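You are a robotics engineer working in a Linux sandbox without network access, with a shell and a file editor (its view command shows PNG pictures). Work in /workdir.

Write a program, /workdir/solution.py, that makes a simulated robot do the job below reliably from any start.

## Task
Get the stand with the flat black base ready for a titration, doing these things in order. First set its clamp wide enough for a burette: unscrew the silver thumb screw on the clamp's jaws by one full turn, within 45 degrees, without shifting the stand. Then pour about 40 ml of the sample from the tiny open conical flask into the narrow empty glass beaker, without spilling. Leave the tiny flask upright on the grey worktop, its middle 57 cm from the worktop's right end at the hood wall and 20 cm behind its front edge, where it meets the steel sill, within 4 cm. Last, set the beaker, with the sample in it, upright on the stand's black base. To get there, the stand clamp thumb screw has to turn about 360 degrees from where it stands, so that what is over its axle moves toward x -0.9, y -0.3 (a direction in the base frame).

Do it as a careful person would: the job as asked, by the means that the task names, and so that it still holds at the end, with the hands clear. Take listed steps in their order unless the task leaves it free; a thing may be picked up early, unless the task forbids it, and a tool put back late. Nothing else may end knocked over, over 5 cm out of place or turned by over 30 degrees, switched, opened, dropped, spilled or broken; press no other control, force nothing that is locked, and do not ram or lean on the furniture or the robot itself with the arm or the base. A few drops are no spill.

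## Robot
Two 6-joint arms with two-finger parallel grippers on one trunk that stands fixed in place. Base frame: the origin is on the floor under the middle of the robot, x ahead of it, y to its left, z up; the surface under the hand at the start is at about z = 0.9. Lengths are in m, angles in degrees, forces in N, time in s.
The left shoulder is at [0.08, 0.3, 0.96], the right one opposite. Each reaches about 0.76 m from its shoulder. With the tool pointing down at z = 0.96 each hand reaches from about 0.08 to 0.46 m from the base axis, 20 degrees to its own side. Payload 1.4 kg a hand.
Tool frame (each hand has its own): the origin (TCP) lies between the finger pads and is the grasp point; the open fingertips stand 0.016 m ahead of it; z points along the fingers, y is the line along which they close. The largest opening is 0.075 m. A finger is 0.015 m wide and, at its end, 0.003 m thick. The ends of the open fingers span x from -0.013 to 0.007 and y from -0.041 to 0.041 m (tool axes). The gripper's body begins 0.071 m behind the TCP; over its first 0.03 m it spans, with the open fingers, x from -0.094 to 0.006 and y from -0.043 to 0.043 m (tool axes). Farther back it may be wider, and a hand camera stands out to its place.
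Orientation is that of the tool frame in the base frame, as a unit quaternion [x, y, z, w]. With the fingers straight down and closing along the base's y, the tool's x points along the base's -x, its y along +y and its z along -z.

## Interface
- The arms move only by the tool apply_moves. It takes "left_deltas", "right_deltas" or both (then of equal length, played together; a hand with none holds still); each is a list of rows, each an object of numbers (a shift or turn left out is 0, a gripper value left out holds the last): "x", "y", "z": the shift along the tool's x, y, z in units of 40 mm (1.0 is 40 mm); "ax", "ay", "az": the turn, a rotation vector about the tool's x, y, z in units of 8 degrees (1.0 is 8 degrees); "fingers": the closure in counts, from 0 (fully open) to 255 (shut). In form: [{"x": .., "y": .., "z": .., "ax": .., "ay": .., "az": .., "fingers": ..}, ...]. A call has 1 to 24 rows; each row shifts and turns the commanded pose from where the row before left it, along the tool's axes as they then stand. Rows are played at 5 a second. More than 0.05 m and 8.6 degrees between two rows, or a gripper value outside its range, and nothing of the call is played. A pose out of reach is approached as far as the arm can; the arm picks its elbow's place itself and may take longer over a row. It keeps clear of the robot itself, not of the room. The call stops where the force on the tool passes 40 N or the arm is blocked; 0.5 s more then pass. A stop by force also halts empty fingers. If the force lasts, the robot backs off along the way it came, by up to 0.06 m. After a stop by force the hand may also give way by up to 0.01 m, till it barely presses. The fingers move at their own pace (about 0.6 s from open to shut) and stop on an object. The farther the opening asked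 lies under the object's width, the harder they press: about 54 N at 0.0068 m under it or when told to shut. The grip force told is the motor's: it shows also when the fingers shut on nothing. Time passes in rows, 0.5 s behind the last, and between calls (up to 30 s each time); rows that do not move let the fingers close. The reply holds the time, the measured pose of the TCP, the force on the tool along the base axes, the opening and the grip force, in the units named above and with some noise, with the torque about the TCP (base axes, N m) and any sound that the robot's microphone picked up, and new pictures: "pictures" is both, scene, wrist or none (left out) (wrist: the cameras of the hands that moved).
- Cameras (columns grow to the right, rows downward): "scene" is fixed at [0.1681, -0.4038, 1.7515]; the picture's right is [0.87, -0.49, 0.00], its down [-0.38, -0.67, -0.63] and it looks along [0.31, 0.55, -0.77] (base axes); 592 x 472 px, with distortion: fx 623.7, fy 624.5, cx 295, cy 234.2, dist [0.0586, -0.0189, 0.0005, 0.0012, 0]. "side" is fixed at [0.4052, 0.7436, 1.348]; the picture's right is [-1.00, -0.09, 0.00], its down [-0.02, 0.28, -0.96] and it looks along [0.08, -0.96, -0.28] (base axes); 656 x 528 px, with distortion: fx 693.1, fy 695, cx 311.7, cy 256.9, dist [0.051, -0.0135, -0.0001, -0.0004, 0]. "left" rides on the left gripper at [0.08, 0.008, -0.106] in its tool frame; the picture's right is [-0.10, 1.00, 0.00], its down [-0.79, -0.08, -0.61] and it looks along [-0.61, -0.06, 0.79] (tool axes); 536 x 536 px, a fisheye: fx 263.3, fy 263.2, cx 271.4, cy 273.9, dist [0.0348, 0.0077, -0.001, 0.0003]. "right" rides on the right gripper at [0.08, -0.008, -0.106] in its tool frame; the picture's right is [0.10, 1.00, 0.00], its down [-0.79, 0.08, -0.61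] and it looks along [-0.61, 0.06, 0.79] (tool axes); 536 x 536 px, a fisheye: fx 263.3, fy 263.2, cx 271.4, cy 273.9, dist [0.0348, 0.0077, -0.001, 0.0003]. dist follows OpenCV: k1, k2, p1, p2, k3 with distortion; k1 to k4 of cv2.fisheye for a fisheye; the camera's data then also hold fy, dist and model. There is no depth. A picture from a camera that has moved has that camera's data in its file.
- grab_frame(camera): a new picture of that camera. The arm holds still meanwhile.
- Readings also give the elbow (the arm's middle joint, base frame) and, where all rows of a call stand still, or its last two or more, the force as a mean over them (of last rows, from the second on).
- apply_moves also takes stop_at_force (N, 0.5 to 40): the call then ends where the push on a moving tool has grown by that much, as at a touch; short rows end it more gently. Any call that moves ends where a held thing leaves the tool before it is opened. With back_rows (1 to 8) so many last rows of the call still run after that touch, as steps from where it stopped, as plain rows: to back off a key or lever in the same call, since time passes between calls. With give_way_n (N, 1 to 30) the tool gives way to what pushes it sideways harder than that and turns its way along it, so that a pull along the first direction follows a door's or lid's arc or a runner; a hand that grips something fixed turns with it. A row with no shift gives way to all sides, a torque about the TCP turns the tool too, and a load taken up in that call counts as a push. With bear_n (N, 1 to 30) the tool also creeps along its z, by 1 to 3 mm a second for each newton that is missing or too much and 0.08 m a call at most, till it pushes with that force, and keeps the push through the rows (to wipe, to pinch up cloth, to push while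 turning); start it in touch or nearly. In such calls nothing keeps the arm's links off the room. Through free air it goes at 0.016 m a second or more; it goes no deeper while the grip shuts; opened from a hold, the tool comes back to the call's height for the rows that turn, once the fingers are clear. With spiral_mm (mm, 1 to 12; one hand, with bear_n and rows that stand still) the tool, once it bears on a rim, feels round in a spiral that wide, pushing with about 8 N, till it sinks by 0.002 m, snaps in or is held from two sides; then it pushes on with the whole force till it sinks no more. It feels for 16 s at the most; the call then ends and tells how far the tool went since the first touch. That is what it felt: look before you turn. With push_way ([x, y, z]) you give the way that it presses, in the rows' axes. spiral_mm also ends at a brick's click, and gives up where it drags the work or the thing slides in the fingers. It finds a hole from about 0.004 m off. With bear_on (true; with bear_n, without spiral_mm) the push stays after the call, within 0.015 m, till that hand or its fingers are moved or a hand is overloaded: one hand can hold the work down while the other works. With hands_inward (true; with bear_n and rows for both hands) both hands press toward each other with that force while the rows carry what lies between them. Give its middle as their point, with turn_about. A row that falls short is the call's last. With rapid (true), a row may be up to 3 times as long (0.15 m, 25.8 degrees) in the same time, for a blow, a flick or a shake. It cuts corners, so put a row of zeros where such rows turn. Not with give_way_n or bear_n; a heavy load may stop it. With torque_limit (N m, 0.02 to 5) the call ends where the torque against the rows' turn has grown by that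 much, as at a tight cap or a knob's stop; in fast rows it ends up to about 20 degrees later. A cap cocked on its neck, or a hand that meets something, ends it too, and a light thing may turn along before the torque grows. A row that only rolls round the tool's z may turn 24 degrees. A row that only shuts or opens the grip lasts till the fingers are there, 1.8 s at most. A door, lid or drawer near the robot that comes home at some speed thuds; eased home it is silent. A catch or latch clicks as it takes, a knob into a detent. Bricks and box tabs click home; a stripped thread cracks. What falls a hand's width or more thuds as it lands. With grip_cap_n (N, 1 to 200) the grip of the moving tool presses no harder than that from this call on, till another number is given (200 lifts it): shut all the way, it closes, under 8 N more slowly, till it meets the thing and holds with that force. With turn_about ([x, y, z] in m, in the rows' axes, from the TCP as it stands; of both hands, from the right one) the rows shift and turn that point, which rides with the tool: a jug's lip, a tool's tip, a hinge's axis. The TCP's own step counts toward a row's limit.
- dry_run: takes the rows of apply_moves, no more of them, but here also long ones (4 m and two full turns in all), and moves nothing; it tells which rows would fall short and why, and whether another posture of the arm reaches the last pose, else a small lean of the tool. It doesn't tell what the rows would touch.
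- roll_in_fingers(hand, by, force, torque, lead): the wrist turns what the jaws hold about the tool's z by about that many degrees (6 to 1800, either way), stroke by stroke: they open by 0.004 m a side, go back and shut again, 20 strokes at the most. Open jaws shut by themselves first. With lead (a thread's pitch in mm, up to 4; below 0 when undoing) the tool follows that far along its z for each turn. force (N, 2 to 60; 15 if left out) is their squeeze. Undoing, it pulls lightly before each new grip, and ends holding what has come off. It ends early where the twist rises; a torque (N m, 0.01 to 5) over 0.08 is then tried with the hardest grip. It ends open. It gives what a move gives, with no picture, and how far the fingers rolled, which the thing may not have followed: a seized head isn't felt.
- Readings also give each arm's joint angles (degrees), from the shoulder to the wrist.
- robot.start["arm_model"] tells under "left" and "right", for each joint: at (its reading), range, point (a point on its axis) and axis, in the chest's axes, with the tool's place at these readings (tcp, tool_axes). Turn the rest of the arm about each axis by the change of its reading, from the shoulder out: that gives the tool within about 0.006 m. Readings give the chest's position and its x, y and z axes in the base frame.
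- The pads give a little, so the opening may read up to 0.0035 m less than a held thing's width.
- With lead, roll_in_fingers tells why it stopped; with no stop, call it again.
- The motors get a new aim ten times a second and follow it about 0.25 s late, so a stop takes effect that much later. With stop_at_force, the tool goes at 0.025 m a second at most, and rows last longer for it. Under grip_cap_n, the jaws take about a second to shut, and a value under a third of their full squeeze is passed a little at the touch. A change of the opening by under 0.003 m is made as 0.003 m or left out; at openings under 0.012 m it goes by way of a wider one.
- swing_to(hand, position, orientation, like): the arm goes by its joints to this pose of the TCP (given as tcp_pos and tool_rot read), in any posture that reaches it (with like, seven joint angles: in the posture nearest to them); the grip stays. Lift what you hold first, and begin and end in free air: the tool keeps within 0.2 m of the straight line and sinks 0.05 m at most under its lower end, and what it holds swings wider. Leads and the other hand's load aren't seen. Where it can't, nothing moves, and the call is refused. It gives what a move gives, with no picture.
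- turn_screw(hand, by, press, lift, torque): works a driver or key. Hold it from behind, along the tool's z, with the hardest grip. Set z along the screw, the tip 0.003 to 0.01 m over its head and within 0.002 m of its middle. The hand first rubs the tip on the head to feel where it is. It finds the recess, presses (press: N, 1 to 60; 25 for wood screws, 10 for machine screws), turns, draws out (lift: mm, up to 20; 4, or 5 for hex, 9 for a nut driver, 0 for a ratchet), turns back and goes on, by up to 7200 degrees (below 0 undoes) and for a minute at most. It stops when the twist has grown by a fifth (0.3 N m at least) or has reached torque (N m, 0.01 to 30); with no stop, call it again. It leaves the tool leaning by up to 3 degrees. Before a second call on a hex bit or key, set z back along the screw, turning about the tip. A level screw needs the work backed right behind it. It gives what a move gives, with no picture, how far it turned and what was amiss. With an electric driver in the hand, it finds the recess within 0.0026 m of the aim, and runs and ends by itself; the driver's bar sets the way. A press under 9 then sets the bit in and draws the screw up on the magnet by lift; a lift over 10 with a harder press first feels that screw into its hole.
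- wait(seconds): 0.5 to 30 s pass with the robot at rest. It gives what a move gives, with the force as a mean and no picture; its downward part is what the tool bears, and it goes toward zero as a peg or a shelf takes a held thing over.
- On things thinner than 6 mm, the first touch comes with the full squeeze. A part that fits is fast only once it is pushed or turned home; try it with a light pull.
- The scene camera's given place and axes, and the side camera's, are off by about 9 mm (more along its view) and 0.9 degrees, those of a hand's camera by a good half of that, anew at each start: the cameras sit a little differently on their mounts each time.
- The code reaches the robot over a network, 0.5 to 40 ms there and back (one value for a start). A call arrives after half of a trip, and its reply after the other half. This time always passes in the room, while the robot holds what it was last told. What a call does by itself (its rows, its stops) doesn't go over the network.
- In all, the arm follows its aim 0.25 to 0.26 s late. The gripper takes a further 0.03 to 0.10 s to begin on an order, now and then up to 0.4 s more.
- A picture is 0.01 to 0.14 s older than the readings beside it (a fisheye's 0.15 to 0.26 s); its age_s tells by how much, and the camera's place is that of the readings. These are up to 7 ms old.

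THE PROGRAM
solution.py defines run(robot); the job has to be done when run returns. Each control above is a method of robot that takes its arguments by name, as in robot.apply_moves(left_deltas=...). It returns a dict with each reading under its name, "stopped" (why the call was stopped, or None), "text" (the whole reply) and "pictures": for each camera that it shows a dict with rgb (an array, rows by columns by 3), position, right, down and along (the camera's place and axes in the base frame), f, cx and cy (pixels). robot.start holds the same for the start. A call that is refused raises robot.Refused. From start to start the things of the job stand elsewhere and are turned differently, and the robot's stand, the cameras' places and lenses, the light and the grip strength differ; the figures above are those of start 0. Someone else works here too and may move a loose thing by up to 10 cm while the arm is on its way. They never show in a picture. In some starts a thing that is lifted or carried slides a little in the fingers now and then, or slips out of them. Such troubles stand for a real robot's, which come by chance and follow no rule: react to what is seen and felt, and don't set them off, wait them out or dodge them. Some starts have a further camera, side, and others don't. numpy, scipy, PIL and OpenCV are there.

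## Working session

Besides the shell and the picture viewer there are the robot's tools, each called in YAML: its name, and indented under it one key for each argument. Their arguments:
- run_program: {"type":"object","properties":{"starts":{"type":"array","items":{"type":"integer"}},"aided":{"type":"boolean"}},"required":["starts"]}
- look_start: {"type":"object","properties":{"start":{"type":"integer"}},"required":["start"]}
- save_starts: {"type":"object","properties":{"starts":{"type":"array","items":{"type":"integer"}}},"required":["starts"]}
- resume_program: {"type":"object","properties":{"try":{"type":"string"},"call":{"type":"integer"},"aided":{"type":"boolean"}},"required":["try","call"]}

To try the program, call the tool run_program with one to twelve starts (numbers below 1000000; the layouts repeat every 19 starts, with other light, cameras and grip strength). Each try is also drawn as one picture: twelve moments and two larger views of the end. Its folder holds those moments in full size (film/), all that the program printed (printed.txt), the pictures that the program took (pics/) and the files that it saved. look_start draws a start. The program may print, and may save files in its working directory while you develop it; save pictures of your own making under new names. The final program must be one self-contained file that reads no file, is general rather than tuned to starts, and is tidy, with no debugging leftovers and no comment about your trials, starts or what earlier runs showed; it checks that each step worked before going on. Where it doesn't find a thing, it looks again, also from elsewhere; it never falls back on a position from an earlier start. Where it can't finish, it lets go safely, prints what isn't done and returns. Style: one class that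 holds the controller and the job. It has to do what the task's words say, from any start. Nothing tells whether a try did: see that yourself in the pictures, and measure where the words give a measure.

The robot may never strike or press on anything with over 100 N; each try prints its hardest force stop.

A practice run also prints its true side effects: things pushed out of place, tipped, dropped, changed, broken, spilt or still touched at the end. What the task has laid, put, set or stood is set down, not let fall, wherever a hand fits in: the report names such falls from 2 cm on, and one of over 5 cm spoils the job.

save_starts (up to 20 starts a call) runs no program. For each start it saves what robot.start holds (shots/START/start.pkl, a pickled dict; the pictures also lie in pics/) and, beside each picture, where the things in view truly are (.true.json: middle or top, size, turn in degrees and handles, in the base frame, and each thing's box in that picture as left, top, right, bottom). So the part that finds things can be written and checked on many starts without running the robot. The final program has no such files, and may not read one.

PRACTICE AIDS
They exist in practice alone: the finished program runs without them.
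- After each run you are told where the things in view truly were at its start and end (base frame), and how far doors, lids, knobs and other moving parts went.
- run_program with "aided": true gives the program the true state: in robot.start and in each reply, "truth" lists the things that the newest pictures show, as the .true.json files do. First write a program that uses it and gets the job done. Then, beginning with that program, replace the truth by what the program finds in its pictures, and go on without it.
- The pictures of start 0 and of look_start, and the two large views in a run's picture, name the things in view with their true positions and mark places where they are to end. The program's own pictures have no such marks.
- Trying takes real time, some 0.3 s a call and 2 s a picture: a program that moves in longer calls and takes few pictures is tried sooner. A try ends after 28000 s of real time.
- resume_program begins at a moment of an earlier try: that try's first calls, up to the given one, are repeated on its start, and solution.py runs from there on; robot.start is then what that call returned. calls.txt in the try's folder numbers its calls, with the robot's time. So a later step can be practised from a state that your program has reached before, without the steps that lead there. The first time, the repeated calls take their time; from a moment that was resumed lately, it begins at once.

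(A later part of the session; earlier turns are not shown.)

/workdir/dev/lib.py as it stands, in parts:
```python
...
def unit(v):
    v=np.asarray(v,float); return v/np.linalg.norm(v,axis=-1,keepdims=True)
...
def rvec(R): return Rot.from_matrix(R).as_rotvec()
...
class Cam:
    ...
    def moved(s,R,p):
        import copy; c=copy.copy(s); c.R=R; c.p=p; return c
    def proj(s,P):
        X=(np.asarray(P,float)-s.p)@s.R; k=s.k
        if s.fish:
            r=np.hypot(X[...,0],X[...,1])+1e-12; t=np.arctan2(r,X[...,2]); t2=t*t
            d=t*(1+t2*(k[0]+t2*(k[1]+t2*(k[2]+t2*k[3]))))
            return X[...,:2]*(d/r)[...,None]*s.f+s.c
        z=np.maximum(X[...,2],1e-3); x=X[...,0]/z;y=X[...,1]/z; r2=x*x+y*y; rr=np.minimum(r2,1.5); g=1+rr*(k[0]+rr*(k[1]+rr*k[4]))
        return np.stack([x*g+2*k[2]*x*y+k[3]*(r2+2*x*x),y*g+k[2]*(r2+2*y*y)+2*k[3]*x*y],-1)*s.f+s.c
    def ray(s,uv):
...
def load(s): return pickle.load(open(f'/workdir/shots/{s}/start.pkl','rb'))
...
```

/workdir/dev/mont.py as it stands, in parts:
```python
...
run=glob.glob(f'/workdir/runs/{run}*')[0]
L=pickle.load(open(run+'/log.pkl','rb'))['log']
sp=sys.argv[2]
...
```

run_program:
  starts: [0,7,9,13]
  aided: true

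```text
start 0: the program ran to its end; ended at 74 s after 92 calls; force stops 0; side effects: none; picture: runs/003_start0/film.png
truly, at the start (base frame, m): stand clamp thumb screw middle [0.557, -0.092, 1.11], turned to 0.0 degrees (shut 0.0, open 720.0); tiny conical flask middle [0.46, 0.15, 0.953], turned -90.0 degrees; narrow beaker middle [0.447, 0.059, 0.941], turned -32.0 degrees; hood worktop middle [0.725, 0.905, 0.885], turned -90.0 degrees; retort stand base top [0.517, -0.087, 0.919], turned -90.0 degrees; heat knob middle [0.429, 0.335, 0.966], turned to 0.0 degrees (shut 0.0, open 270.0); spare hose middle [0.427, -0.26, 0.892]; pliers middle [0.471, -0.341, 0.907], turned 173.0 degrees; stir knob middle [0.429, 0.24, 0.966], turned to 90.0 degrees (shut 0.0, open 270.0); pliers handle middle [0.457, -0.368, 0.907], turned to -0.0 degrees (shut 0.0, open 24.0); funnel adaptor middle [0.58, -0.329, 1.059], turned -90.0 degrees; filter flask middle [0.58, -0.321, 0.975], turned -90.0 degrees; funnel clamp middle [0.58, -0.366, 1.09], turned -90.0 degrees; white wipe middle [0.492, -0.436, 0.901], its own corners [[0.436, -0.409, 0.901], [0.439, -0.409, 0.902], [0.548, -0.412, 0.902], [0.545, -0.412, 0.901]], 55% lying open; filter funnel middle [0.58, -0.322, 1.167], turned -62.0 degrees; hotplate stirrer middle [0.513, 0.288, 1.15], turned -90.0 degrees
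truly, at the end (base frame, m): stand clamp thumb screw middle [0.557, -0.092, 1.11], turned to 0.0 degrees (shut 0.0, open 720.0); tiny conical flask middle [0.46, 0.15, 0.953], turned -90.0 degrees; narrow beaker middle [0.447, 0.059, 0.941], turned -32.0 degrees; hood worktop middle [0.725, 0.905, 0.885], turned -90.0 degrees; retort stand base top [0.517, -0.087, 0.919], turned -90.0 degrees; stir knob middle [0.429, 0.24, 0.966], turned to 90.0 degrees (shut 0.0, open 270.0); spare hose middle [0.427, -0.26, 0.892]; hotplate power switch middle [0.499, 0.208, 0.929], turned to 11.0 degrees (shut -11.0, open 11.0); pliers middle [0.471, -0.341, 0.907], turned 173.0 degrees; pliers handle middle [0.457, -0.368, 0.907], turned to -0.0 degrees (shut 0.0, open 24.0); stand clamp jaw middle [0.527, -0.074, 1.109], turned to 0.1 degrees (shut 0.0, open 55.0); large flask middle [0.548, 0.29, 1.101], turned -104.0 degrees; heat knob middle [0.429, 0.335, 0.966], turned to 0.0 degrees (shut 0.0, open 270.0); hotplate stirrer middle [0.513, 0.288, 1.15], turned -90.0 degrees; retort stand middle [0.529, -0.065, 1.21], turned -90.0 degrees; thermometer middle [0.548, 0.286, 1.166], turned -135.0 degrees
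truly, parts that move: stand clamp thumb screw turns from 0 (shut) to 720 (open) degrees: 0 at the start, 0 to 0 on the way, 0 at the end; heat knob turns from 0 (shut) to 270 (open) degrees: 0 at the start, 0 to 0 on the way, 0 at the end; stir knob turns from 0 (shut) to 270 (open) degrees: 90 at the start, 90 to 90 on the way, 90 at the end; pliers handle turns from 0 (shut) to 24 (open) degrees: -0 at the start, -0 to -0 on the way, -0 at the end; stand clamp jaw turns from 0 (shut) to 55 (open) degrees: 0.1 at the start, 0.1 to 0.1 on the way, 0.1 at the end; hotplate power switch turns from -11 (shut) to 11 (open) degrees: 11 at the start, 11 to 11 on the way, 11 at the end
=[ 0.  -0.1 -0.1] F=[-3.5, 4.0, -3.9] q=[28.2, 4.2, 0.0, 81.9, 59.0, 91.8, 2.6] w=0.075
snap 32 left 
 t=48.2 left p=[0.4466 0.1076 1.0822] err_mm=[-3.4 -2.4  2.2] rot=[-0.4 -0.3 -0.9] F=[-4.9, 2.4, -4.8] q=[27.0, 22.1, 0.0, 56.6, 70.9, 92.9, 5.4] w=0.075
snap 33 left 
 t=49.4 left p=[0.4812 0.0822 1.0763] err_mm=[ 1.2  2.2 -3.7] rot=[0.4 0.6 0.5] F=[2.0, -0.7, 1.8] q=[27.9, 22.0, 0.0, 62.0, 56.8, 92.3, 2.6] w=0.075
snap 34 left 
 t=50.8 left p=[0.4531 0.0018 1.0789] err_mm=[ 3.1  1.8 -1.1] rot=[0.2 0.2 0.5] F=[7.1, -3.4, 3.8] q=[36.7, 21.0, 0.0, 65.7, 48.6, 88.0, -2.0] w=0.075
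snap 35 left 
 t=52.4 left p=[ 0.4577 -0.0005  1.1822] err_mm=[-2.3 -0.5  2.2] rot=[-0.3 -0.2  0.2] F=[-6.0, 3.7, -6.8] q=[34.8, 24.3, 0.0, 41.6, 59.3, 81.8, -5.6] w=0.075
snap 36 left 
 t=53.6 left p=[0.5053 0.0145 1.1892] err_mm=[-14.7  -5.5 -10.8] rot=[1.2 1.7 0.2] F=[-1.6, 0.4, -0.3] q=[29.2, 39.3, 0.0, 15.4, 68.3, 76.7, -8.1] w=0.075
snap 37 left 
 t=55.8 left p=[0.4872 0.0369 1.1504] err_mm=[-12.8  -3.1  -9.6] rot=[1.  1.5 0.6] F=[6.2, -3.7, 3.6] q=[31.3, 4.2, 0.0, 89.0, 19.2, 77.7, -49.6] w=0.075
snap 38 left 
 t=57.6 left p=[0.4867 0.0362 1.1306] err_mm=[-13.3  -3.8  -9.4] rot=[0.9 1.6 0.1] F=[3.5, -1.9, 2.0] q=[32.9, 0.8, 0.0, 102.2, 9.2, 78.7, -84.0] w=0.075
snap 39 left 
 t=62.4 left p=[0.4371 0.0744 1.1121] err_mm=[-12.9  -5.6  -7.9] rot=[ 1.3  0.5 -0.1] F=[1.2, -2.2, 0.2] q=[27.9, -4.6, 0.0, 99.2, 26.5, 92.8, 45.6] w=0.075
snap 40 left 
 t=64.6 left p=[0.4352 0.0777 1.0979] err_mm=[-14.8  -2.3  -2.1] rot=[ 0.9  0.5 -0.1] F=[0.4, 0.2, 1.9] q=[31.4, -12.6, 0.0, 141.7, -38.2, 106.3, 79.4] w=0.075
snap 41 left 
 t=68.2 left p=[0.4029 0.1184 1.0753] err_mm=[-17.1  -1.6  -4.7] rot=[0.2 0.9 0.4] F=[-1.9, 1.5, -3.8] q=[28.8, -7.1, 0.0, 100.8, 37.3, 93.0, 2.9] w=0.075
snap 42 left 
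 t=69.6 left p=[0.3733 0.1573 1.0182] err_mm=[-16.7  -2.7  -1.8] rot=[ 0.9  1.1 -0.2] F=[2.3, -2.4, 0.2] q=[29.0, -20.5, 0.0, 126.7, 21.0, 101.5, 7.8] w=0.075
snap 43 left 
 t=71.0 left p=[0.3724 0.1581 0.9964] err_mm=[-17.6  -1.9  -3.6] rot=[0.8 1.3 0.5] F=[2.7, -0.5, 0.8] q=[31.2, -27.9, 0.0, 147.0, -6.9, 105.6, 5.8] w=0.075
snap 44 left 
 t=72.2 left p=[0.3731 0.1018 0.9969] err_mm=[-16.9   1.8  -3.1] rot=[0.5 0.6 0.8] F=[-1.7, 2.4, -1.7] q=[36.8, -19.3, 0.0, 138.6, -3.0, 101.4, 5.4] w=0.075
snap 45 left 
 t=74.0 left p=[0.3811 0.1176 1.0762] err_mm=[-18.9  -2.4  -3.8] rot=[0.8 0.5 0. ] F=[-3.6, 1.9, -3.5] q=[30.7, 2.3, 0.0, 83.9, 59.7, 93.6, 4.5] w=0.075
snap 46 left 
snap 47 scene 
snap 48 side

start 7: the program ran to its end; ended at 71 s after 92 calls; force stops 0; side effects: none; picture: runs/003_start7/film.png
truly, at the start (base frame, m): stand clamp thumb screw middle [0.557, -0.092, 1.11], turned to 0.0 degrees (shut 0.0, open 720.0); tiny conical flask middle [0.491, 0.16, 0.953], turned -14.0 degrees; narrow beaker middle [0.503, 0.057, 0.941], turned 112.0 degrees; hood worktop middle [0.725, 0.905, 0.885], turned -90.0 degrees; retort stand base top [0.517, -0.087, 0.919], turned -90.0 degrees; heat knob middle [0.429, 0.335, 0.966], turned to 0.0 degrees (shut 0.0, open 270.0); pliers middle [0.471, -0.341, 0.907], turned 173.0 degrees; spare hose middle [0.427, -0.26, 0.892]; stir knob middle [0.429, 0.24, 0.966], turned to 90.0 degrees (shut 0.0, open 270.0); pliers handle middle [0.457, -0.368, 0.907], turned to -0.0 degrees (shut 0.0, open 24.0); funnel adaptor middle [0.58, -0.329, 1.059], turned -90.0 degrees; filter flask middle [0.58, -0.321, 0.975], turned -90.0 degrees; funnel clamp middle [0.58, -0.366, 1.09], turned -90.0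 degrees; white wipe middle [0.492, -0.436, 0.901], its own corners [[0.436, -0.409, 0.901], [0.439, -0.409, 0.902], [0.548, -0.412, 0.902], [0.545, -0.412, 0.901]], 55% lying open; filter funnel middle [0.58, -0.322, 1.167], turned -62.0 degrees; hotplate stirrer middle [0.513, 0.288, 1.15], turned -90.0 degrees
truly, at the end (base frame, m): stand clamp thumb screw middle [0.557, -0.092, 1.11], turned to 0.0 degrees (shut 0.0, open 720.0); tiny conical flask middle [0.491, 0.16, 0.953], turned -14.0 degrees; narrow beaker middle [0.503, 0.057, 0.941], turned 112.0 degrees; hood worktop middle [0.725, 0.905, 0.885], turned -90.0 degrees; retort stand base top [0.517, -0.087, 0.919], turned -90.0 degrees; stir knob middle [0.429, 0.24, 0.966], turned to 90.0 degrees (shut 0.0, open 270.0); spare hose middle [0.427, -0.26, 0.892]; hotplate power switch middle [0.499, 0.208, 0.929], turned to 11.0 degrees (shut -11.0, open 11.0); pliers middle [0.471, -0.341, 0.907], turned 173.0 degrees; pliers handle middle [0.457, -0.368, 0.907], turned to -0.0 degrees (shut 0.0, open 24.0); large flask middle [0.548, 0.29, 1.101], turned -104.0 degrees; stand clamp jaw middle [0.527, -0.074, 1.109], turned to 0.1 degrees (shut 0.0, open 55.0); heat knob middle [0.429, 0.335, 0.966], turned to 0.0 degrees (shut 0.0, open 270.0); hotplate stirrer middle [0.513, 0.288, 1.15], turned -90.0 degrees; retort stand middle [0.529, -0.065, 1.21], turned -90.0 degrees; funnel adaptor middle [0.58, -0.329, 1.059], turned -90.0 degrees
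truly, parts that move: stand clamp thumb screw turns from 0 (shut) to 720 (open) degrees: 0 at the start, 0 to 0 on the way, 0 at the end; heat knob turns from 0 (shut) to 270 (open) degrees: 0 at the start, 0 to 0 on the way, 0 at the end; stir knob turns from 0 (shut) to 270 (open) degrees: 90 at the start, 90 to 90 on the way, 90 at the end; pliers handle turns from 0 (shut) to 24 (open) degrees: -0 at the start, -0 to -0 on the way, -0 at the end; stand clamp jaw turns from 0 (shut) to 55 (open) degrees: 0.1 at the start, 0.1 to 0.1 on the way, 0.1 at the end; hotplate power switch turns from -11 (shut) to 11 (open) degrees: 11 at the start, 11 to 11 on the way, 11 at the end
  -0.3] F=[-3.4, 2.5, -4.1] q=[28.3, 4.8, 0.0, 80.9, 59.2, 91.6, 2.6] w=0.0749
snap 32 left 
 t=45.9 left p=[0.4487 0.1062 1.0814] err_mm=[-1.3 -3.8  1.4] rot=[-0.4 -0.6 -0.8] F=[-5.8, 3.8, -4.8] q=[27.1, 22.5, 0.0, 56.2, 70.7, 93.1, 5.5] w=0.0749
snap 33 left 
 t=47.2 left p=[0.4806 0.0809 1.0721] err_mm=[ 0.6  0.9 -7.9] rot=[0.7 0.9 0.8] F=[-1.2, 0.5, -0.8] q=[28.2, 22.1, 0.0, 62.6, 56.5, 92.6, 2.9] w=0.0749
snap 34 left 
 t=48.5 left p=[0.4509 0.0017 1.0746] err_mm=[ 0.9  1.7 -5.4] rot=[0.3 0.5 0.8] F=[2.6, -1.7, 2.1] q=[36.9, 20.6, 0.0, 67.0, 48.0, 88.4, -1.5] w=0.0749
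snap 35 left 
 t=50.1 left p=[0.4575 0.0002 1.1811] err_mm=[-2.5  0.2  1.1] rot=[-0.2 -0.5  0.2] F=[-5.0, 3.1, -6.1] q=[34.8, 23.4, 0.0, 43.4, 58.2, 81.8, -5.9] w=0.0749
snap 36 left 
 t=51.2 left p=[0.5048 0.0155 1.1995] err_mm=[-15.2  -4.5  -0.5] rot=[ 0.3 -0.1  0.3] F=[-3.4, 1.0, -2.1] q=[29.1, 37.3, 0.0, 17.8, 66.0, 76.6, -8.2] w=0.0749
snap 37 left 
 t=53.3 left p=[0.4904 0.0391 1.1523] err_mm=[-9.6 -0.9 -7.7] rot=[0.9 1.5 0.7] F=[5.2, -4.0, 3.5] q=[30.8, 4.6, 0.0, 88.3, 19.4, 77.3, -49.7] w=0.0749
snap 38 left 
 t=55.1 left p=[0.4877 0.0371 1.1303] err_mm=[-12.3  -2.9  -9.7] rot=[0.9 1.7 0.3] F=[3.3, -1.4, 2.1] q=[32.8, 0.9, 0.0, 102.0, 9.4, 78.7, -83.9] w=0.0749
snap 39 left 
 t=59.8 left p=[0.4381 0.0755 1.1096] err_mm=[-11.9  -4.5 -10.4] rot=[ 1.3  1.1 -0.2] F=[2.0, -1.6, -0.1] q=[27.5, -4.3, 0.0, 99.2, 26.7, 92.4, 45.6] w=0.0749
snap 40 left 
 t=61.9 left p=[0.4358 0.0794 1.0984] err_mm=[-14.2  -0.6  -1.6] rot=[0.8 0.4 0.2] F=[0.0, 0.7, 1.7] q=[31.1, -12.6, 0.0, 141.8, -38.5, 106.3, 79.5] w=0.0749
snap 41 left 
 t=65.4 left p=[0.4042 0.1187 1.0765] err_mm=[-15.8  -1.3  -3.5] rot=[0.4 0.7 0.2] F=[-1.8, 1.7, -2.8] q=[28.8, -7.1, 0.0, 100.6, 37.3, 93.1, 2.6] w=0.0749
snap 42 left 
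 t=66.8 left p=[0.3731 0.1574 1.0169] err_mm=[-16.9  -2.6  -3.1] rot=[ 1.1  1.2 -0.7] F=[2.5, -1.2, 1.9] q=[28.8, -20.5, 0.0, 126.7, 21.0, 100.8, 7.3] w=0.0749
snap 43 left 
 t=68.1 left p=[0.3741 0.1592 0.9969] err_mm=[-15.9  -0.8  -3.1] rot=[0.6 1.2 0.3] F=[1.8, 0.4, 1.3] q=[30.5, -27.8, 0.0, 147.1, -7.2, 104.9, 5.6] w=0.0749
snap 44 left 
 t=69.2 left p=[0.3742 0.0983 0.9966] err_mm=[-15.8  -1.7  -3.4] rot=[0.2 0.4 0.5] F=[-3.0, 2.9, -1.6] q=[37.2, -18.7, 0.0, 138.5, -3.8, 101.5, 5.5] w=0.0749
snap 45 left 
 t=70.9 left p=[0.3841 0.116  1.0771] err_mm=[-15.9  -4.   -2.9] rot=[0.7 0.3 0.1] F=[-3.2, 2.0, -4.0] q=[30.7, 2.9, 0.0, 83.2, 59.6, 93.7, 4.6] w=0.0749
snap 46 left 
snap 47 scene 
snap 48 side

start 9: the program ran to its end; ended at 73 s after 92 calls; force stops 0; side effects: none; picture: runs/003_start9/film.png
truly, at the start (base frame, m): stand clamp thumb screw middle [0.607, -0.042, 1.11], turned to 0.0 degrees (shut 0.0, open 720.0); tiny conical flask middle [0.502, 0.201, 0.953], turned -175.0 degrees; narrow beaker middle [0.482, 0.107, 0.941], turned -28.0 degrees; hood worktop middle [0.775, 0.955, 0.885], turned -90.0 degrees; retort stand base top [0.567, -0.037, 0.919], turned -90.0 degrees; pump plug middle [0.341, -0.455, 0.985], turned -117.0 degrees; stir knob middle [0.479, 0.29, 0.966], turned to 90.0 degrees (shut 0.0, open 270.0); spare hose middle [0.477, -0.21, 0.892]; pliers handle middle [0.507, -0.318, 0.907], turned to -0.0 degrees (shut 0.0, open 24.0); pliers middle [0.521, -0.291, 0.907], turned 173.0 degrees; heat knob middle [0.479, 0.385, 0.966], turned to 0.0 degrees (shut 0.0, open 270.0); white wipe middle [0.542, -0.386, 0.901], its own corners [[0.486, -0.359, 0.901], [0.489, -0.359, 0.902], [0.598, -0.362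, 0.902], [0.595, -0.362, 0.901]], 55% lying open; hotplate stirrer middle [0.563, 0.338, 1.15], turned -90.0 degrees; cold water valve middle [0.33, -0.451, 1.135], turned to 180.0 degrees (shut 0.0, open 180.0); vacuum hose middle [0.366, -0.531, 0.706]; filter flask middle [0.63, -0.271, 0.975], turned -90.0 degrees
truly, at the end (base frame, m): stand clamp thumb screw middle [0.607, -0.042, 1.11], turned to 0.0 degrees (shut 0.0, open 720.0); tiny conical flask middle [0.502, 0.201, 0.953], turned -175.0 degrees; narrow beaker middle [0.482, 0.107, 0.941], turned -28.0 degrees; hood worktop middle [0.775, 0.955, 0.885], turned -90.0 degrees; retort stand base top [0.567, -0.037, 0.919], turned -90.0 degrees; spare hose middle [0.477, -0.21, 0.892]; stir knob middle [0.479, 0.29, 0.966], turned to 90.0 degrees (shut 0.0, open 270.0); pliers middle [0.521, -0.291, 0.907], turned 173.0 degrees; pliers handle middle [0.507, -0.318, 0.907], turned to -0.0 degrees (shut 0.0, open 24.0); hotplate power switch middle [0.549, 0.258, 0.929], turned to 11.0 degrees (shut -11.0, open 11.0); pump plug middle [0.341, -0.455, 0.985], turned -117.0 degrees; stand clamp jaw middle [0.577, -0.024, 1.109], turned to 0.1 degrees (shut 0.0, open 55.0); heat knob middle [0.479, 0.385, 0.966], turned to 0.0 degrees (shut 0.0, open 270.0); funnel adaptor middle [0.63, -0.279, 1.059], turned -90.0 degrees; cold water valve middle [0.33, -0.451, 1.135], turned to 180.0 degrees (shut 0.0, open 180.0); filter flask middle [0.63, -0.271, 0.975], turned -90.0 degrees
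truly, parts that move: stand clamp thumb screw turns from 0 (shut) to 720 (open) degrees: 0 at the start, 0 to 0 on the way, 0 at the end; stir knob turns from 0 (shut) to 270 (open) degrees: 90 at the start, 90 to 90 on the way, 90 at the end; pliers handle turns from 0 (shut) to 24 (open) degrees: -0 at the start, -0 to -0 on the way, -0 at the end; heat knob turns from 0 (shut) to 270 (open) degrees: 0 at the start, 0 to 0 on the way, 0 at the end; cold water valve turns from 0 (shut) to 180 (open) degrees: 180 at the start, 180 to 180 on the way, 180 at the end; stand clamp jaw turns from 0 (shut) to 55 (open) degrees: 0.1 at the start, 0.1 to 0.1 on the way, 0.1 at the end; hotplate power switch turns from -11 (shut) to 11 (open) degrees: 11 at the start, 11 to 11 on the way, 11 at the end
F=[-4.3, 2.9, -3.9] q=[17.3, 11.2, 0.0, 73.1, 60.6, 85.5, -6.3] w=0.0749
snap 32 left 
 t=47.9 left p=[0.4982 0.159  1.0834] err_mm=[-1.8 -1.   3.4] rot=[-0.2 -0.8 -0.4] F=[-1.5, 0.4, -0.3] q=[17.6, 31.4, 0.0, 42.1, 75.7, 88.7, -2.4] w=0.0749
snap 33 left 
 t=49.0 left p=[0.5311 0.1306 1.0747] err_mm=[ 1.1  0.6 -5.3] rot=[0.5 1.2 0.6] F=[2.5, 0.0, 0.0] q=[19.0, 30.6, 0.0, 49.2, 61.6, 86.6, -4.2] w=0.0749
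snap 34 left 
 t=50.4 left p=[0.502  0.0511 1.0728] err_mm=[ 2.   1.1 -7.2] rot=[0.6 0.9 0.7] F=[2.4, -0.6, 0.7] q=[27.4, 25.9, 0.0, 59.4, 51.4, 81.5, -8.6] w=0.0749
snap 35 left 
 t=51.9 left p=[0.5102 0.0478 1.1816] err_mm=[ 0.2 -2.2  1.6] rot=[-0.  -0.3  0.2] F=[-1.1, -0.7, 0.4] q=[25.1, 38.7, 0.0, 16.0, 71.8, 74.1, -11.7] w=0.0749
snap 36 left 
 t=52.7 left p=[0.5114 0.0498 1.1815] err_mm=[-58.6 -20.2 -18.5] rot=[3.5 3.3 0.5] F=[-0.3, -0.2, -0.3] q=[24.9, 38.9, 0.0, 15.6, 71.9, 74.1, -11.7] w=0.0749
snap 37 left 
 t=54.8 left p=[0.4939 0.0744 1.1393] err_mm=[-56.1 -15.6 -20.7] rot=[3.6 3.9 0.7] F=[2.8, -1.2, 0.2] q=[25.8, 3.3, 0.0, 89.4, 23.7, 73.2, -53.0] w=0.0749
snap 38 left 
 t=56.5 left p=[0.4921 0.0739 1.1192] err_mm=[-57.9 -16.1 -20.8] rot=[3.6 4.2 0.1] F=[4.1, -0.5, 1.3] q=[27.1, -0.8, 0.0, 103.0, 14.4, 73.8, -87.6] w=0.0749
snap 39 left 
 t=61.3 left p=[0.4411 0.1147 1.1031] err_mm=[-58.9 -15.3 -16.9] rot=[ 3.6  3.3 -0.1] F=[1.1, -0.6, 0.6] q=[21.1, -5.3, 0.0, 99.2, 30.7, 87.8, 41.2] w=0.0749
snap 40 left 
 t=63.5 left p=[0.4379 0.1172 1.0928] err_mm=[-62.1 -12.8  -7.2] rot=[ 3.5  2.8 -0.1] F=[-0.1, 0.5, 2.5] q=[23.3, -17.2, 0.0, 143.0, -32.2, 98.2, 77.8] w=0.0749
snap 41 left 
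 t=67.0 left p=[0.4056 0.1587 1.0718] err_mm=[-64.4 -11.3  -8.2] rot=[2.6 3.1 0.2] F=[-3.2, 1.3, -3.4] q=[22.0, -8.0, 0.0, 100.6, 41.3, 88.6, -2.7] w=0.0749
snap 42 left 
 t=68.3 left p=[0.3733 0.1993 1.0155] err_mm=[-66.7 -10.7  -4.5] rot=[ 3.5  3.5 -0.5] F=[2.0, -1.3, 2.2] q=[20.3, -22.4, 0.0, 126.7, 25.1, 95.1, 1.0] w=0.0749
snap 43 left 
 t=69.7 left p=[0.3728 0.2016 0.9959] err_mm=[-67.2  -8.4  -4.1] rot=[3.2 3.8 0.1] F=[3.2, -0.2, 1.4] q=[20.3, -31.9, 0.0, 146.8, -0.3, 95.7, 0.2] w=0.0749
snap 44 left 
 t=70.8 left p=[0.3722 0.1443 0.9911] err_mm=[-67.8  -5.7  -8.9] rot=[3.4 2.8 0.5] F=[-1.8, 1.4, -0.3] q=[28.6, -23.5, 0.0, 140.1, 2.6, 94.5, 0.4] w=0.0749
snap 45 left 
 t=72.6 left p=[0.3845 0.1579 1.0722] err_mm=[-65.5 -12.1  -7.8] rot=[3.2 2.9 0.1] F=[-4.2, 1.7, -4.0] q=[24.3, 1.7, 0.0, 84.3, 63.0, 91.2, -1.4] w=0.0749
snap 46 left 
snap 47 scene 
snap 48 side

start 13: the program ran to its end; ended at 73 s after 92 calls; force stops 0; side effects: none; picture: runs/003_start13/film.png
truly, at the start (base frame, m): stand clamp thumb screw middle [0.557, -0.142, 1.11], turned to 0.0 degrees (shut 0.0, open 720.0); tiny conical flask middle [0.448, 0.108, 0.953], turned 98.0 degrees; narrow beaker middle [0.482, 0.012, 0.941], turned -170.0 degrees; hood worktop middle [0.725, 0.855, 0.885], turned -90.0 degrees; retort stand base top [0.517, -0.137, 0.919], turned -90.0 degrees; funnel adaptor middle [0.58, -0.379, 1.059], turned -90.0 degrees; filter flask middle [0.58, -0.371, 0.975], turned -90.0 degrees; heat knob middle [0.429, 0.285, 0.966], turned to 0.0 degrees (shut 0.0, open 270.0); spare hose middle [0.427, -0.31, 0.892]; pliers middle [0.471, -0.391, 0.907], turned 173.0 degrees; funnel clamp middle [0.58, -0.416, 1.09], turned -90.0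 degrees; filter cake middle [0.58, -0.372, 1.146], turned -47.0 degrees; filter funnel middle [0.58, -0.372, 1.167], turned -62.0 degrees; stir knob middle [0.429, 0.19, 0.966], turned to 90.0 degrees (shut 0.0, open 270.0); pliers handle middle [0.457, -0.418, 0.907], turned to -0.0 degrees (shut 0.0, open 24.0); stand clamp jaw middle [0.527, -0.124, 1.109], turned to 0.2 degrees (shut 0.0, open 55.0)
truly, at the end (base frame, m): stand clamp thumb screw middle [0.557, -0.142, 1.11], turned to 0.0 degrees (shut 0.0, open 720.0); tiny conical flask middle [0.448, 0.108, 0.953], turned 98.0 degrees; narrow beaker middle [0.482, 0.012, 0.941], turned -170.0 degrees; hood worktop middle [0.725, 0.855, 0.885], turned -90.0 degrees; retort stand base top [0.517, -0.137, 0.919], turned -90.0 degrees; spare hose middle [0.427, -0.31, 0.892]; stir knob middle [0.429, 0.19, 0.966], turned to 90.0 degrees (shut 0.0, open 270.0); pliers middle [0.471, -0.391, 0.907], turned 173.0 degrees; hotplate power switch middle [0.499, 0.158, 0.929], turned to 11.0 degrees (shut -11.0, open 11.0); pliers handle middle [0.457, -0.418, 0.907], turned to -0.0 degrees (shut 0.0, open 24.0); stand clamp jaw middle [0.527, -0.124, 1.109], turned to 0.1 degrees (shut 0.0, open 55.0); heat knob middle [0.429, 0.285, 0.966], turned to 0.0 degrees (shut 0.0, open 270.0); retort stand middle [0.529, -0.115, 1.21], turned -90.0 degrees; funnel adaptor middle [0.58, -0.379, 1.059], turned -90.0 degrees; large flask middle [0.548, 0.24, 1.101], turned -104.0 degrees; filter flask middle [0.58, -0.371, 0.975], turned -90.0 degrees
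truly, parts that move: stand clamp thumb screw turns from 0 (shut) to 720 (open) degrees: 0 at the start, 0 to 0 on the way, 0 at the end; heat knob turns from 0 (shut) to 270 (open) degrees: 0 at the start, 0 to 0 on the way, 0 at the end; stir knob turns from 0 (shut) to 270 (open) degrees: 90 at the start, 90 to 90 on the way, 90 at the end; pliers handle turns from 0 (shut) to 24 (open) degrees: -0 at the start, -0 to -0 on the way, -0 at the end; stand clamp jaw turns from 0 (shut) to 55 (open) degrees: 0.2 at the start, 0.1 to 0.2 on the way, 0.1 at the end; hotplate power switch turns from -11 (shut) to 11 (open) degrees: 11 at the start, 11 to 11 on the way, 11 at the end
  0. ] F=[-2.7, 2.3, -3.6] q=[35.4, 11.0, 0.0, 73.6, 60.6, 95.9, 8.6] w=0.075
snap 32 left 
 t=48.0 left p=[0.4475 0.0574 1.0841] err_mm=[-2.5 -2.6  4.1] rot=[-0.5 -0.6 -0.5] F=[-5.6, 3.8, -4.7] q=[33.2, 31.0, 0.0, 42.6, 76.3, 96.1, 11.0] w=0.075
snap 33 left 
 t=49.2 left p=[0.4808 0.0325 1.0736] err_mm=[ 0.8  2.5 -6.4] rot=[0.4 0.8 0.3] F=[5.9, -3.0, 4.1] q=[33.8, 29.5, 0.0, 51.3, 60.4, 95.8, 7.0] w=0.075
snap 34 left 
 t=50.6 left p=[ 0.4492 -0.0486  1.0804] err_mm=[-0.8  1.4  0.4] rot=[-0.   0.1  0.4] F=[-6.2, 6.9, -7.0] q=[42.3, 29.3, 0.0, 53.3, 52.6, 91.8, 1.9] w=0.075
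snap 35 left 
 t=52.0 left p=[ 0.4571 -0.0521  1.1703] err_mm=[-2.9 -2.1 -9.7] rot=[0.3 0.6 0.4] F=[-4.3, 2.5, -3.1] q=[40.7, 38.5, 0.0, 19.8, 67.4, 86.6, -2.1] w=0.075
snap 36 left 
 t=52.8 left p=[ 0.4642 -0.0451  1.1777] err_mm=[-55.8 -15.1 -22.3] rot=[3.1 2.9 0.5] F=[-0.4, -0.1, 0.3] q=[39.5, 38.6, 0.0, 18.5, 67.2, 86.1, -2.9] w=0.075
snap 37 left 
 t=54.9 left p=[ 0.4461 -0.0232  1.1324] err_mm=[-53.9 -13.2 -27.6] rot=[3.5 4.  0.7] F=[5.1, -3.0, 3.9] q=[43.1, 6.3, 0.0, 88.1, 20.9, 88.7, -45.3] w=0.075
snap 38 left 
 t=56.7 left p=[ 0.4453 -0.0227  1.112 ] err_mm=[-54.7 -12.7 -28. ] rot=[3.4 4.2 0.5] F=[3.2, -2.4, 1.9] q=[45.0, 3.2, 0.0, 100.8, 11.3, 90.3, -79.3] w=0.075
snap 39 left 
 t=61.5 left p=[0.3939 0.0156 1.1011] err_mm=[-56.1 -14.4 -18.9] rot=[3.  3.  0.3] F=[0.7, -2.5, -0.5] q=[41.5, -3.1, 0.0, 97.8, 30.6, 104.6, 53.3] w=0.075
snap 40 left 
 t=63.7 left p=[0.3923 0.0192 1.0856] err_mm=[-57.7 -10.8 -14.4] rot=[3.3 3.  0.1] F=[0.8, 0.4, 2.3] q=[47.0, -11.6, 0.0, 140.5, -34.6, 122.0, 80.0] w=0.075
snap 41 left 
 t=67.3 left p=[0.3594 0.0614 1.0645] err_mm=[-60.6  -8.6 -15.5] rot=[2.8 3.4 0.7] F=[-3.3, 2.7, -3.5] q=[43.3, -4.6, 0.0, 98.7, 41.9, 104.2, 12.6] w=0.075
snap 42 left 
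 t=68.7 left p=[0.3278 0.1045 1.0084] err_mm=[-62.2  -5.5 -11.6] rot=[3.6 3.7 0. ] F=[2.6, -1.4, 1.9] q=[46.0, -17.8, 0.0, 124.1, 28.2, 114.8, 19.2] w=0.075
snap 43 left 
 t=70.0 left p=[0.3259 0.105  0.9898] err_mm=[-64.1  -5.  -10.2] rot=[3.2 3.7 0.5] F=[2.7, -2.6, 0.8] q=[50.6, -25.7, 0.0, 143.9, 1.3, 123.3, 14.9] w=0.075
snap 44 left 
 t=71.2 left p=[0.3263 0.0474 0.9864] err_mm=[-63.7  -2.6 -13.6] rot=[2.9 2.8 0.9] F=[-0.8, 4.0, 1.0] q=[53.5, -15.5, 0.0, 135.3, 2.6, 116.1, 14.0] w=0.075
snap 45 left 
 t=73.0 left p=[0.3388 0.0596 1.0676] err_mm=[-61.2 -10.4 -12.4] rot=[3.  2.8 0.3] F=[-3.3, 2.2, -4.1] q=[43.9, 5.7, 0.0, 80.9, 64.1, 101.1, 15.8] w=0.075
snap 46 left 
snap 47 scene 
snap 48 side
```

```bash
cd /workdir/dev; cat > sfm.py <<'E'
from lib import *
import glob,sys,itertools,time
def views(run):
    D=pickle.load(open(run+'/log.pkl','rb')); T={t['name']:t for t in D['start']['truth']}
    o=np.array(T['hood worktop']['centre'])-[0.725,0.905,0.885]
    return D,o
def gripmask(L,cam):
    ims=[l['pic']['rgb'].max(2) for l in L if l['cam']==cam]
    m=np.percentile(ims,75,axis=0)<np.percentile(np.array(ims),50)*0.85
    sd=np.std(np.array(ims,float),axis=0)
    m=cv2.morphologyEx((m&(sd<28)).astype(np.uint8),cv2.MORPH_CLOSE,np.ones((9,9)))
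    return cv2.dilate(m,np.ones((13,13)))
def feats(rgb,mask):
    g=cv2.cvtColor(rgb,cv2.COLOR_RGB2GRAY); g=cv2.createCLAHE(2,(4,4)).apply(g)
    s=cv2.SIFT_create(2500,contrastThreshold=0.02,enable_precise_upscale=True)
    k,d=s.detectAndCompute(g,None if mask is None else (1-mask)*255)
    d=np.sqrt(d/d.sum(1,keepdims=True)).astype(np.float32)
    return np.array([p.pt for p in k]),d
def match(a,b):
    S=a['d']@b['d'].T
    ra,rb=a['rays'],b['rays']; t=b['cam'].p-a['cam'].p
    if np.linalg.norm(t)>0.05:
        n=np.cross(unit(t),ra); S=np.where(np.abs(unit(n)@rb.T)<0.2,S,0)
    else: S=np.where(ra@rb.T>0.9,S,0)
    j=S.argmax(1); i=np.arange(len(j)); s1=S[i,j]; back=S.argmax(0)[j]==i; S[i,j]=0; s2=S.max(1)
    ok=back&((2-2*s1)<0.64*(2-2*s2))&(s1>0.85)
    i,j=i[ok],j[ok]
    if len(i)<20: return None
    xa=ra[i]@a['cam'].R; xb=rb[j]@b['cam'].R
    g=(xa[:,2]>0.3)&(xb[:,2]>0.3); i,j,xa,xb=i[g],j[g],xa[g],xb[g]
    if len(i)<20: return None
    E,m=cv2.findEssentialMat(xa[:,:2]/xa[:,2:],xb[:,:2]/xb[:,2:],np.eye(3),cv2.USAC_MAGSAC,0.999,0.005)
    if m is None or m.sum()<18: return None
    m=m.ravel()>0; return i[m],j[m]
def ba(R,p,X,ci,pi,obs,f,R0,p0,sr,sp,it=15,hub=1.0,fixX=None):
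    # obs: unit rays in camera frame
    nc=len(R); e1=unit(np.cross(obs,[0,1,0.])); e2=np.cross(obs,e1); B=np.stack([e1,e2],1)*f[:,None,None]
    for k in range(it):
        d=np.einsum('nji,nj->ni',R[ci],X[pi]-p[ci]); n=np.linalg.norm(d,axis=1); u=d/n[:,None]
        r=np.einsum('nij,nj->ni',B,u); err=np.linalg.norm(r,axis=1)
        w=1/(1+(err/hub)**2)/0.4**2
        Ju=np.einsum('nij,njk->nik',B,(np.eye(3)-u[:,:,None]*u[:,None,:])/n[:,None,None])
        JX=np.einsum('nij,nkj->nik',Ju,R[ci])
        JR=np.cross(JX,(X[pi]-p[ci])[:,None,:])
        Jc=np.concatenate([JR,-JX],2)
        V=np.zeros((len(X),3,3)); np.add.at(V,pi,np.einsum('n,nij,nik->njk',w,JX,JX)); V+=np.eye(3)*(30 if fixX is None else 1e14)
        gX=np.zeros((len(X),3)); np.add.at(gX,pi,np.einsum('n,nij,ni->nj',w,JX,r))
        U=np.zeros((nc,6,6)); np.add.at(U,ci,np.einsum('n,nij,nik->njk',w,Jc,Jc))
        gc=np.zeros((nc,6)); np.add.at(gc,ci,np.einsum('n,nij,ni->nj',w,Jc,r))
        pw=np.c_[np.repeat(1/sr[:,None]**2,3,1),np.repeat(1/sp[:,None]**2,3,1)]
        gc+=pw*np.c_[Rot.from_matrix(R@R0.transpose(0,2,1)).as_rotvec(),p-p0]
        import scipy.sparse as sp_
        Wb=np.einsum('n,nij,nik->njk',w,Jc,JX); Vi=np.linalg.inv(V)
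        rows=(ci[:,None,None]*6+np.arange(6)[None,:,None]+np.zeros((1,1,3),int)).ravel(); cols=(pi[:,None,None]*3+np.arange(3)[None,None,:]+np.zeros((1,6,1),int)).ravel()
        Wm=sp_.csr_matrix((Wb.ravel(),(rows,cols)),shape=(nc*6,len(X)*3)); Y=sp_.csr_matrix(((Wb@Vi[pi]).ravel(),(rows,cols)),shape=Wm.shape)
        S=-(Y@Wm.T).toarray()
        for c in range(nc): S[6*c:6*c+6,6*c:6*c+6]+=U[c]+np.diag(pw[c])
        dc=-np.linalg.solve(S,gc.ravel()-Y@gX.ravel())
        dX=-np.einsum('nij,nj->ni',Vi,gX+(Wm.T@dc).reshape(-1,3)); dc=dc.reshape(nc,6)
        R=Rot.from_rotvec(dc[:,:3]).as_matrix()@R; p=p+dc[:,3:]; X=X+dX
    return R,p,X,err
def tri(p,r):
    A=np.eye(3)[None]-r[:,:,None]*r[:,None,:]; return np.linalg.solve(A.sum(0)+1e-9*np.eye(3),np.einsum('nij,nj->i',A,p))
if __name__=='__main__':
    V=[]
    for run in sorted(glob.glob('/workdir/runs/00[23]_*')):
        D,o=views(run); L=D['log']; M={c:gripmask(L,c) for c in('left','right')}
        for i,l in enumerate(L):
            c=Cam(l['pic']); c.p=c.p-o; uv,d=feats(c.rgb,M.get(l['cam']))
            V.append(dict(run=run,i=i,name=l['cam'],cam=c,uv=uv,d=d,rays=c.ray(uv),o=o))
    print(len(V),np.mean([len(v['uv']) for v in V]))
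    off=np.cumsum([0]+[len(v['uv']) for v in V]); E=[]
    dist=np.array([[np.linalg.norm(a['cam'].p-b['cam'].p)+0.25*np.linalg.norm(a['cam'].R[:,2]-b['cam'].R[:,2]) for b in V] for a in V])
    rng=np.random.default_rng(0); pairs=set()
    for a in range(len(V)):
        o=np.argsort(dist[a])[1:]
        for b in list(o[:6])+list(rng.choice(o[6:70],16,replace=False)): pairs.add((min(a,b),max(a,b)))
    for a,b in pairs:
        m=match(V[a],V[b])
        if m: E.append(np.c_[m[0]+off[a],m[1]+off[b]])
    print(len(pairs),len(E)); E=np.vstack(E)
    for v in V: v['cam'].rgb=None; v['cam'].d=None; v['d']=v['d'].astype(np.float16)
    pickle.dump((V,off,E),open('sfm1.pkl','wb'))
E
time python3 sfm.py
cat > sfm2.py <<'E'
from sfm import *
from scipy.sparse.csgraph import connected_components
import scipy.sparse as sp
V,off,E=pickle.load(open('sfm1.pkl','rb'))
N=off[-1]; vid=np.repeat(np.arange(len(V)),np.diff(off))
loc=np.vstack([v['rays']@v['cam'].R for v in V])
R0=np.array([v['cam'].R for v in V]); p0=np.array([v['cam'].p for v in V]); F=np.array([v['cam'].f[0] for v in V])
hand=np.array([v['cam'].fish for v in V]); sr=np.where(hand,0.05,0.015); sp_=np.where(hand,0.01,0.009)
R,p=R0.copy(),p0.copy()
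for thr in (None,3.0,1.5):
    e=E
    if thr:
        ra=np.einsum('nij,nj->ni',R[vid[E[:,0]]],loc[E[:,0]]); rb=np.einsum('nij,nj->ni',R[vid[E[:,1]]],loc[E[:,1]]); t=p[vid[E[:,1]]]-p[vid[E[:,0]]]
        e=E[np.abs((unit(np.cross(t,ra))*rb).sum(1))*263<thr]
    n,lab=connected_components(sp.coo_matrix((np.ones(len(e)),e.T),shape=(N,N)),directed=False)
    order=np.argsort(lab); cut=np.flatnonzero(np.diff(lab[order]))+1
    X=[];ci=[];pi=[];ob=[]
    for g in np.split(order,cut):
        if len(g)<4: continue
        c=vid[g]
        if len(set(c))<0.8*len(c): continue
        r=np.einsum('nij,nj->ni',R[c],loc[g])
        if np.linalg.norm(p[c].std(0))<0.015: continue
        x=tri(p[c],r); d=x-p[c]
        if np.linalg.norm(d,axis=1).min()<0.07 or np.linalg.norm(d,axis=1).max()>3 or np.median((unit(d)*r).sum(1))<(0.995 if not thr else 0.9999): continue
        ci+=list(c); pi+=[len(X)]*len(c); ob+=list(g); X.append(x)
    X,ci,pi,ob=map(np.array,(X,ci,pi,ob))
    for hub in ((20,6,2,1) if not thr else (1.5,0.7)):
        R,p,X,err=ba(R,p,X,ci,pi,loc[ob],F[ci],R0,p0,sr,sp_,it=5,hub=hub)
        print(thr,hub,len(X),len(ci),np.percentile(err,[50,75,90]))
pickle.dump(dict(R=R,p=p,X=X,ci=ci,pi=pi,ob=ob,err=err),open('sfm2.pkl','wb'))
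for k,v in enumerate(V):
    if 'start0' in v['run'] and '003' in v['run']: print(v['i'],v['name'],((ci==k)&(err<1)).sum(),np.degrees(rvec(R[k]@R0[k].T)).round(2),((p[k]-p0[k])*1000).round(1))
E
time python3 sfm2.py
```

```text
216 1519.625
3900 2949
None 20 6046 62086 [0.9415 1.9213 4.0432]
None 6 6046 62086 [0.7647 1.5886 3.4364]
None 2 6046 62086 [0.6318 1.3721 3.3946]
None 1 6046 62086 [0.5512 1.3312 3.6052]
3.0 1.5 6591 68773 [0.5556 1.1533 2.4065]
3.0 0.7 6591 68773 [0.4869 1.1403 2.5613]
1.5 1.5 6716 71613 [0.5265 1.0571 2.1279]
1.5 0.7 6716 71613 [0.4696 1.0406 2.2474]
0 scene 173 [-0.93 -0.25  0.05] [0.  8.9 4.9]
1 side 136 [-0.26 -0.71  0.09] [-4.8  3.3 -1.3]
2 left 190 [ 1.2   1.43 -0.92] [ 4.8 -0.1 13. ]
3 right 144 [ 1.47  1.29 -1.89] [-5.1 14.5 -0. ]
4 right 296 [ 1.24  1.87 -2.27] [-9.9 10.9 -2.4]
5 right 281 [ 0.74  1.75 -2.  ] [-10.3   9.8   0.3]
6 right 363 [ 0.87  2.13 -1.31] [-10.5   7.1  -3.9]
7 right 308 [ 0.12  2.07 -1.38] [-11.2   4.2  -3.2]
8 right 215 [-0.48  1.92 -1.84] [-11.2   3.4  -1.8]
9 right 133 [-0.76  2.11 -1.8 ] [-12.3  -0.1  -2.5]
10 right 296 [ 0.15  2.09 -1.05] [-12.    7.9  -2.8]
11 right 368 [ 0.83  2.29 -0.97] [-12.2   9.3  -3.3]
12 right 370 [ 1.03  2.07 -0.92] [-11.8   9.9  -3.2]
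13 right 260 [1.01 2.82 0.27] [-10.    9.7  -7.7]
14 right 249 [ 0.86  2.26 -0.56] [ -6.9  -1.4 -15.4]
15 right 353 [1.03 2.62 0.04] [  3.   -3.5 -15.9]
16 right 376 [ 0.94  2.63 -0.23] [  3.   -6.5 -16.1]
17 right 418 [ 0.92  2.64 -0.21] [  3.   -6.2 -16.5]
18 right 431 [ 0.93  2.62 -0.19] [  3.4  -6.3 -16.1]
19 right 413 [ 0.92  2.62 -0.19] [  3.4  -6.3 -16.1]
20 right 436 [ 0.9   2.65 -0.23] [  3.1  -6.  -16.3]
21 right 242 [0.63 2.83 0.87] [  8.9  -0.6 -13.8]
22 right 222 [ 0.65  3.11 -0.23] [  0.9  -3.5 -16.8]
23 right 265 [ 0.84  2.27 -0.61] [ -0.2  -8.3 -15.8]
24 right 200 [ 0.83  1.82 -0.52] [  0.2  -8.5 -14.7]
25 right 321 [0.8  2.61 0.07] [  2.9  -4.1 -16. ]
26 right 314 [1.04 2.63 0.02] [  3.2  -3.9 -16.2]
27 right 352 [ 0.89  2.17 -0.64] [-9.1  6.3 -6. ]
28 right 250 [1.18 1.86 0.08] [-3.2  9.4  0.3]
29 right 353 [ 0.87  2.17 -0.47] [-9.5  7.5 -5.7]
30 right 137 [ 1.13  1.65 -1.2 ] [-7.  11.  -2.9]
31 left 263 [2.13 1.15 0.12] [-1.4  2.7  9.7]
32 left 330 [2.54 0.73 0.08] [-0.6  4.9 10.6]
33 left 232 [ 2.47  0.89 -0.53] [-1.2  2.9 10.2]
34 left 211 [2.69 0.91 0.09] [-1.5  5.6  8.3]
35 left 240 [2.88 0.35 0.32] [0.2 7.  7.2]
36 left 321 [2.71 0.5  0.29] [-2.2  6.4  5.1]
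37 left 272 [2.54 0.77 0.39] [-5.4  6.8  1.6]
38 left 241 [2.06 0.37 0.73] [-3.5  5.7  4.4]
39 left 193 [1.97 0.41 0.43] [-4.4  1.8  1.9]
40 left 270 [2.69 1.39 0.16] [-4.9  7.   0.6]
41 left 224 [2.45 1.77 0.68] [-1.1  4.3 -9.4]
42 left 243 [2.5  0.79 0.36] [-2.4  6.1  6.8]
43 left 255 [2.59 1.01 0.17] [-3.2  5.   6.6]
44 left 245 [2.46 1.19 0.78] [-4.1  6.2  3.7]
45 left 174 [2.72 0.74 0.73] [-1.8  8.4  4.7]
46 left 317 [ 2.64  0.72 -0.26] [-1.   3.6 10.2]
47 scene 139 [-0.93 -0.25  0.04] [-0.   8.9  4.9]
48 side 142 [-0.25 -0.68  0.1 ] [-4.9  3.3 -1.1]
real	4m3.413s
user	7m9.651s
sys	0m10.024s
/workdir/dev/lib.py:6: RuntimeWarning: invalid value encountered in divide
  v=np.asarray(v,float); return v/np.linalg.norm(v,axis=-1,keepdims=True)

real	0m28.998s
user	0m26.933s
sys	0m0.645s
```

```bash
cd /workdir/dev; export OMP_NUM_THREADS=1; cat > sfm3.py <<'E'
from sfm import *
V,off,E=pickle.load(open('sfm1.pkl','rb')); S=pickle.load(open('sfm2.pkl','rb'))
uv=np.vstack([v['uv'] for v in V])[S['ob']]; res=np.zeros_like(uv)
for k,v in enumerate(V):
    m=S['ci']==k; res[m]=v['cam'].moved(S['R'][k],S['p'][k]).proj(S['X'][S['pi'][m]])-uv[m]
key=np.array([v['run'][-7:]+v['name'] for v in V])[S['ci']]
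for g in sorted(set(key)):
    m=(key==g)&(S['err']<2); c=uv[m]-[271,274]; r=np.linalg.norm(c,axis=1); rad=(res[m]*c).sum(1)/r
    print(g,m.sum(),np.median(S['err'][m]).round(2),[round(float(np.median(rad[(r>a)&(r<a+40)])),2) for a in range(40,280,40) if ((r>a)&(r<a+40)).sum()>5])
X=S['X']; n=np.bincount(S['pi'][S['err']<1],minlength=len(X)); X=X[n>5]
im=np.full((1000,1800,3),255,np.uint8)
for x in X:
    cv2.circle(im,(int(900-x[1]*1200),int(1250-x[0]*1000)),1,tuple(map(int,cv2.applyColorMap(np.uint8([[np.clip((x[2]-0.85)*500,0,255)]]),2)[0,0])),-1)
cv2.imwrite('/workdir/pics/a.png',im)
for s in (0,7,9,13):
    d=load(s)
    print({c:(p['f'],p['fy'],p['cx'],p['cy'],p['dist']) for c,p in d['pictures'].items() if c in('left',)})
E
python3 sfm3.py
```

```text
_start0left 6639 0.41 [-0.03, -0.0, -0.0, -0.01, 0.03, -0.0]
_start0right 13900 0.42 [-0.03, -0.04, -0.0, -0.01, 0.02, -0.0]
_start0scene 631 0.16 [-0.09, 0.01, -0.02, -0.02, 0.01, -0.02]
_start0side 594 0.19 [-0.02, -0.06, 0.03, -0.03, -0.02, -0.02]
_start7left 5234 0.38 [-0.02, -0.02, 0.0, -0.02, 0.0, -0.02]
_start7right 9111 0.42 [0.03, 0.04, 0.01, -0.01, 0.0, -0.03]
_start7scene 196 0.62 [-0.43, -0.19, -0.11, 0.15, 0.06, 0.06]
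_start7side 160 0.27 [0.08, 0.08, 0.03, -0.17, 0.02, -0.02]
_start9left 4403 0.39 [-0.02, 0.01, 0.02, -0.0, -0.0, -0.0]
_start9right 9710 0.41 [0.01, -0.02, -0.01, 0.01, 0.01, 0.01]
_start9scene 92 0.34 [-0.28, -0.0, -0.07, 0.5]
_start9side 234 0.32 [0.04, 0.13, -0.12, -0.12, 0.05, 0.06]
start13left 4349 0.39 [0.02, -0.04, 0.01, 0.01, -0.02, -0.01]
start13right 7882 0.41 [0.06, -0.0, 0.01, 0.01, -0.0, -0.01]
start13side 149 0.39 [0.29, -0.04, -0.41, -0.23, 0.26, 0.06]
{'left': (263.3, 263.2, 271.4, 273.9, array([ 0.0348,  0.0077, -0.001 ,  0.0003]))}
{'left': (263.3, 263.2, 271.4, 273.9, array([ 0.0348,  0.0077, -0.001 ,  0.0003]))}
{'left': (263.3, 263.2, 271.4, 273.9, array([ 0.0348,  0.0077, -0.001 ,  0.0003]))}
{'left': (263.3, 263.2, 271.4, 273.9, array([ 0.0348,  0.0077, -0.001 ,  0.0003]))}
```

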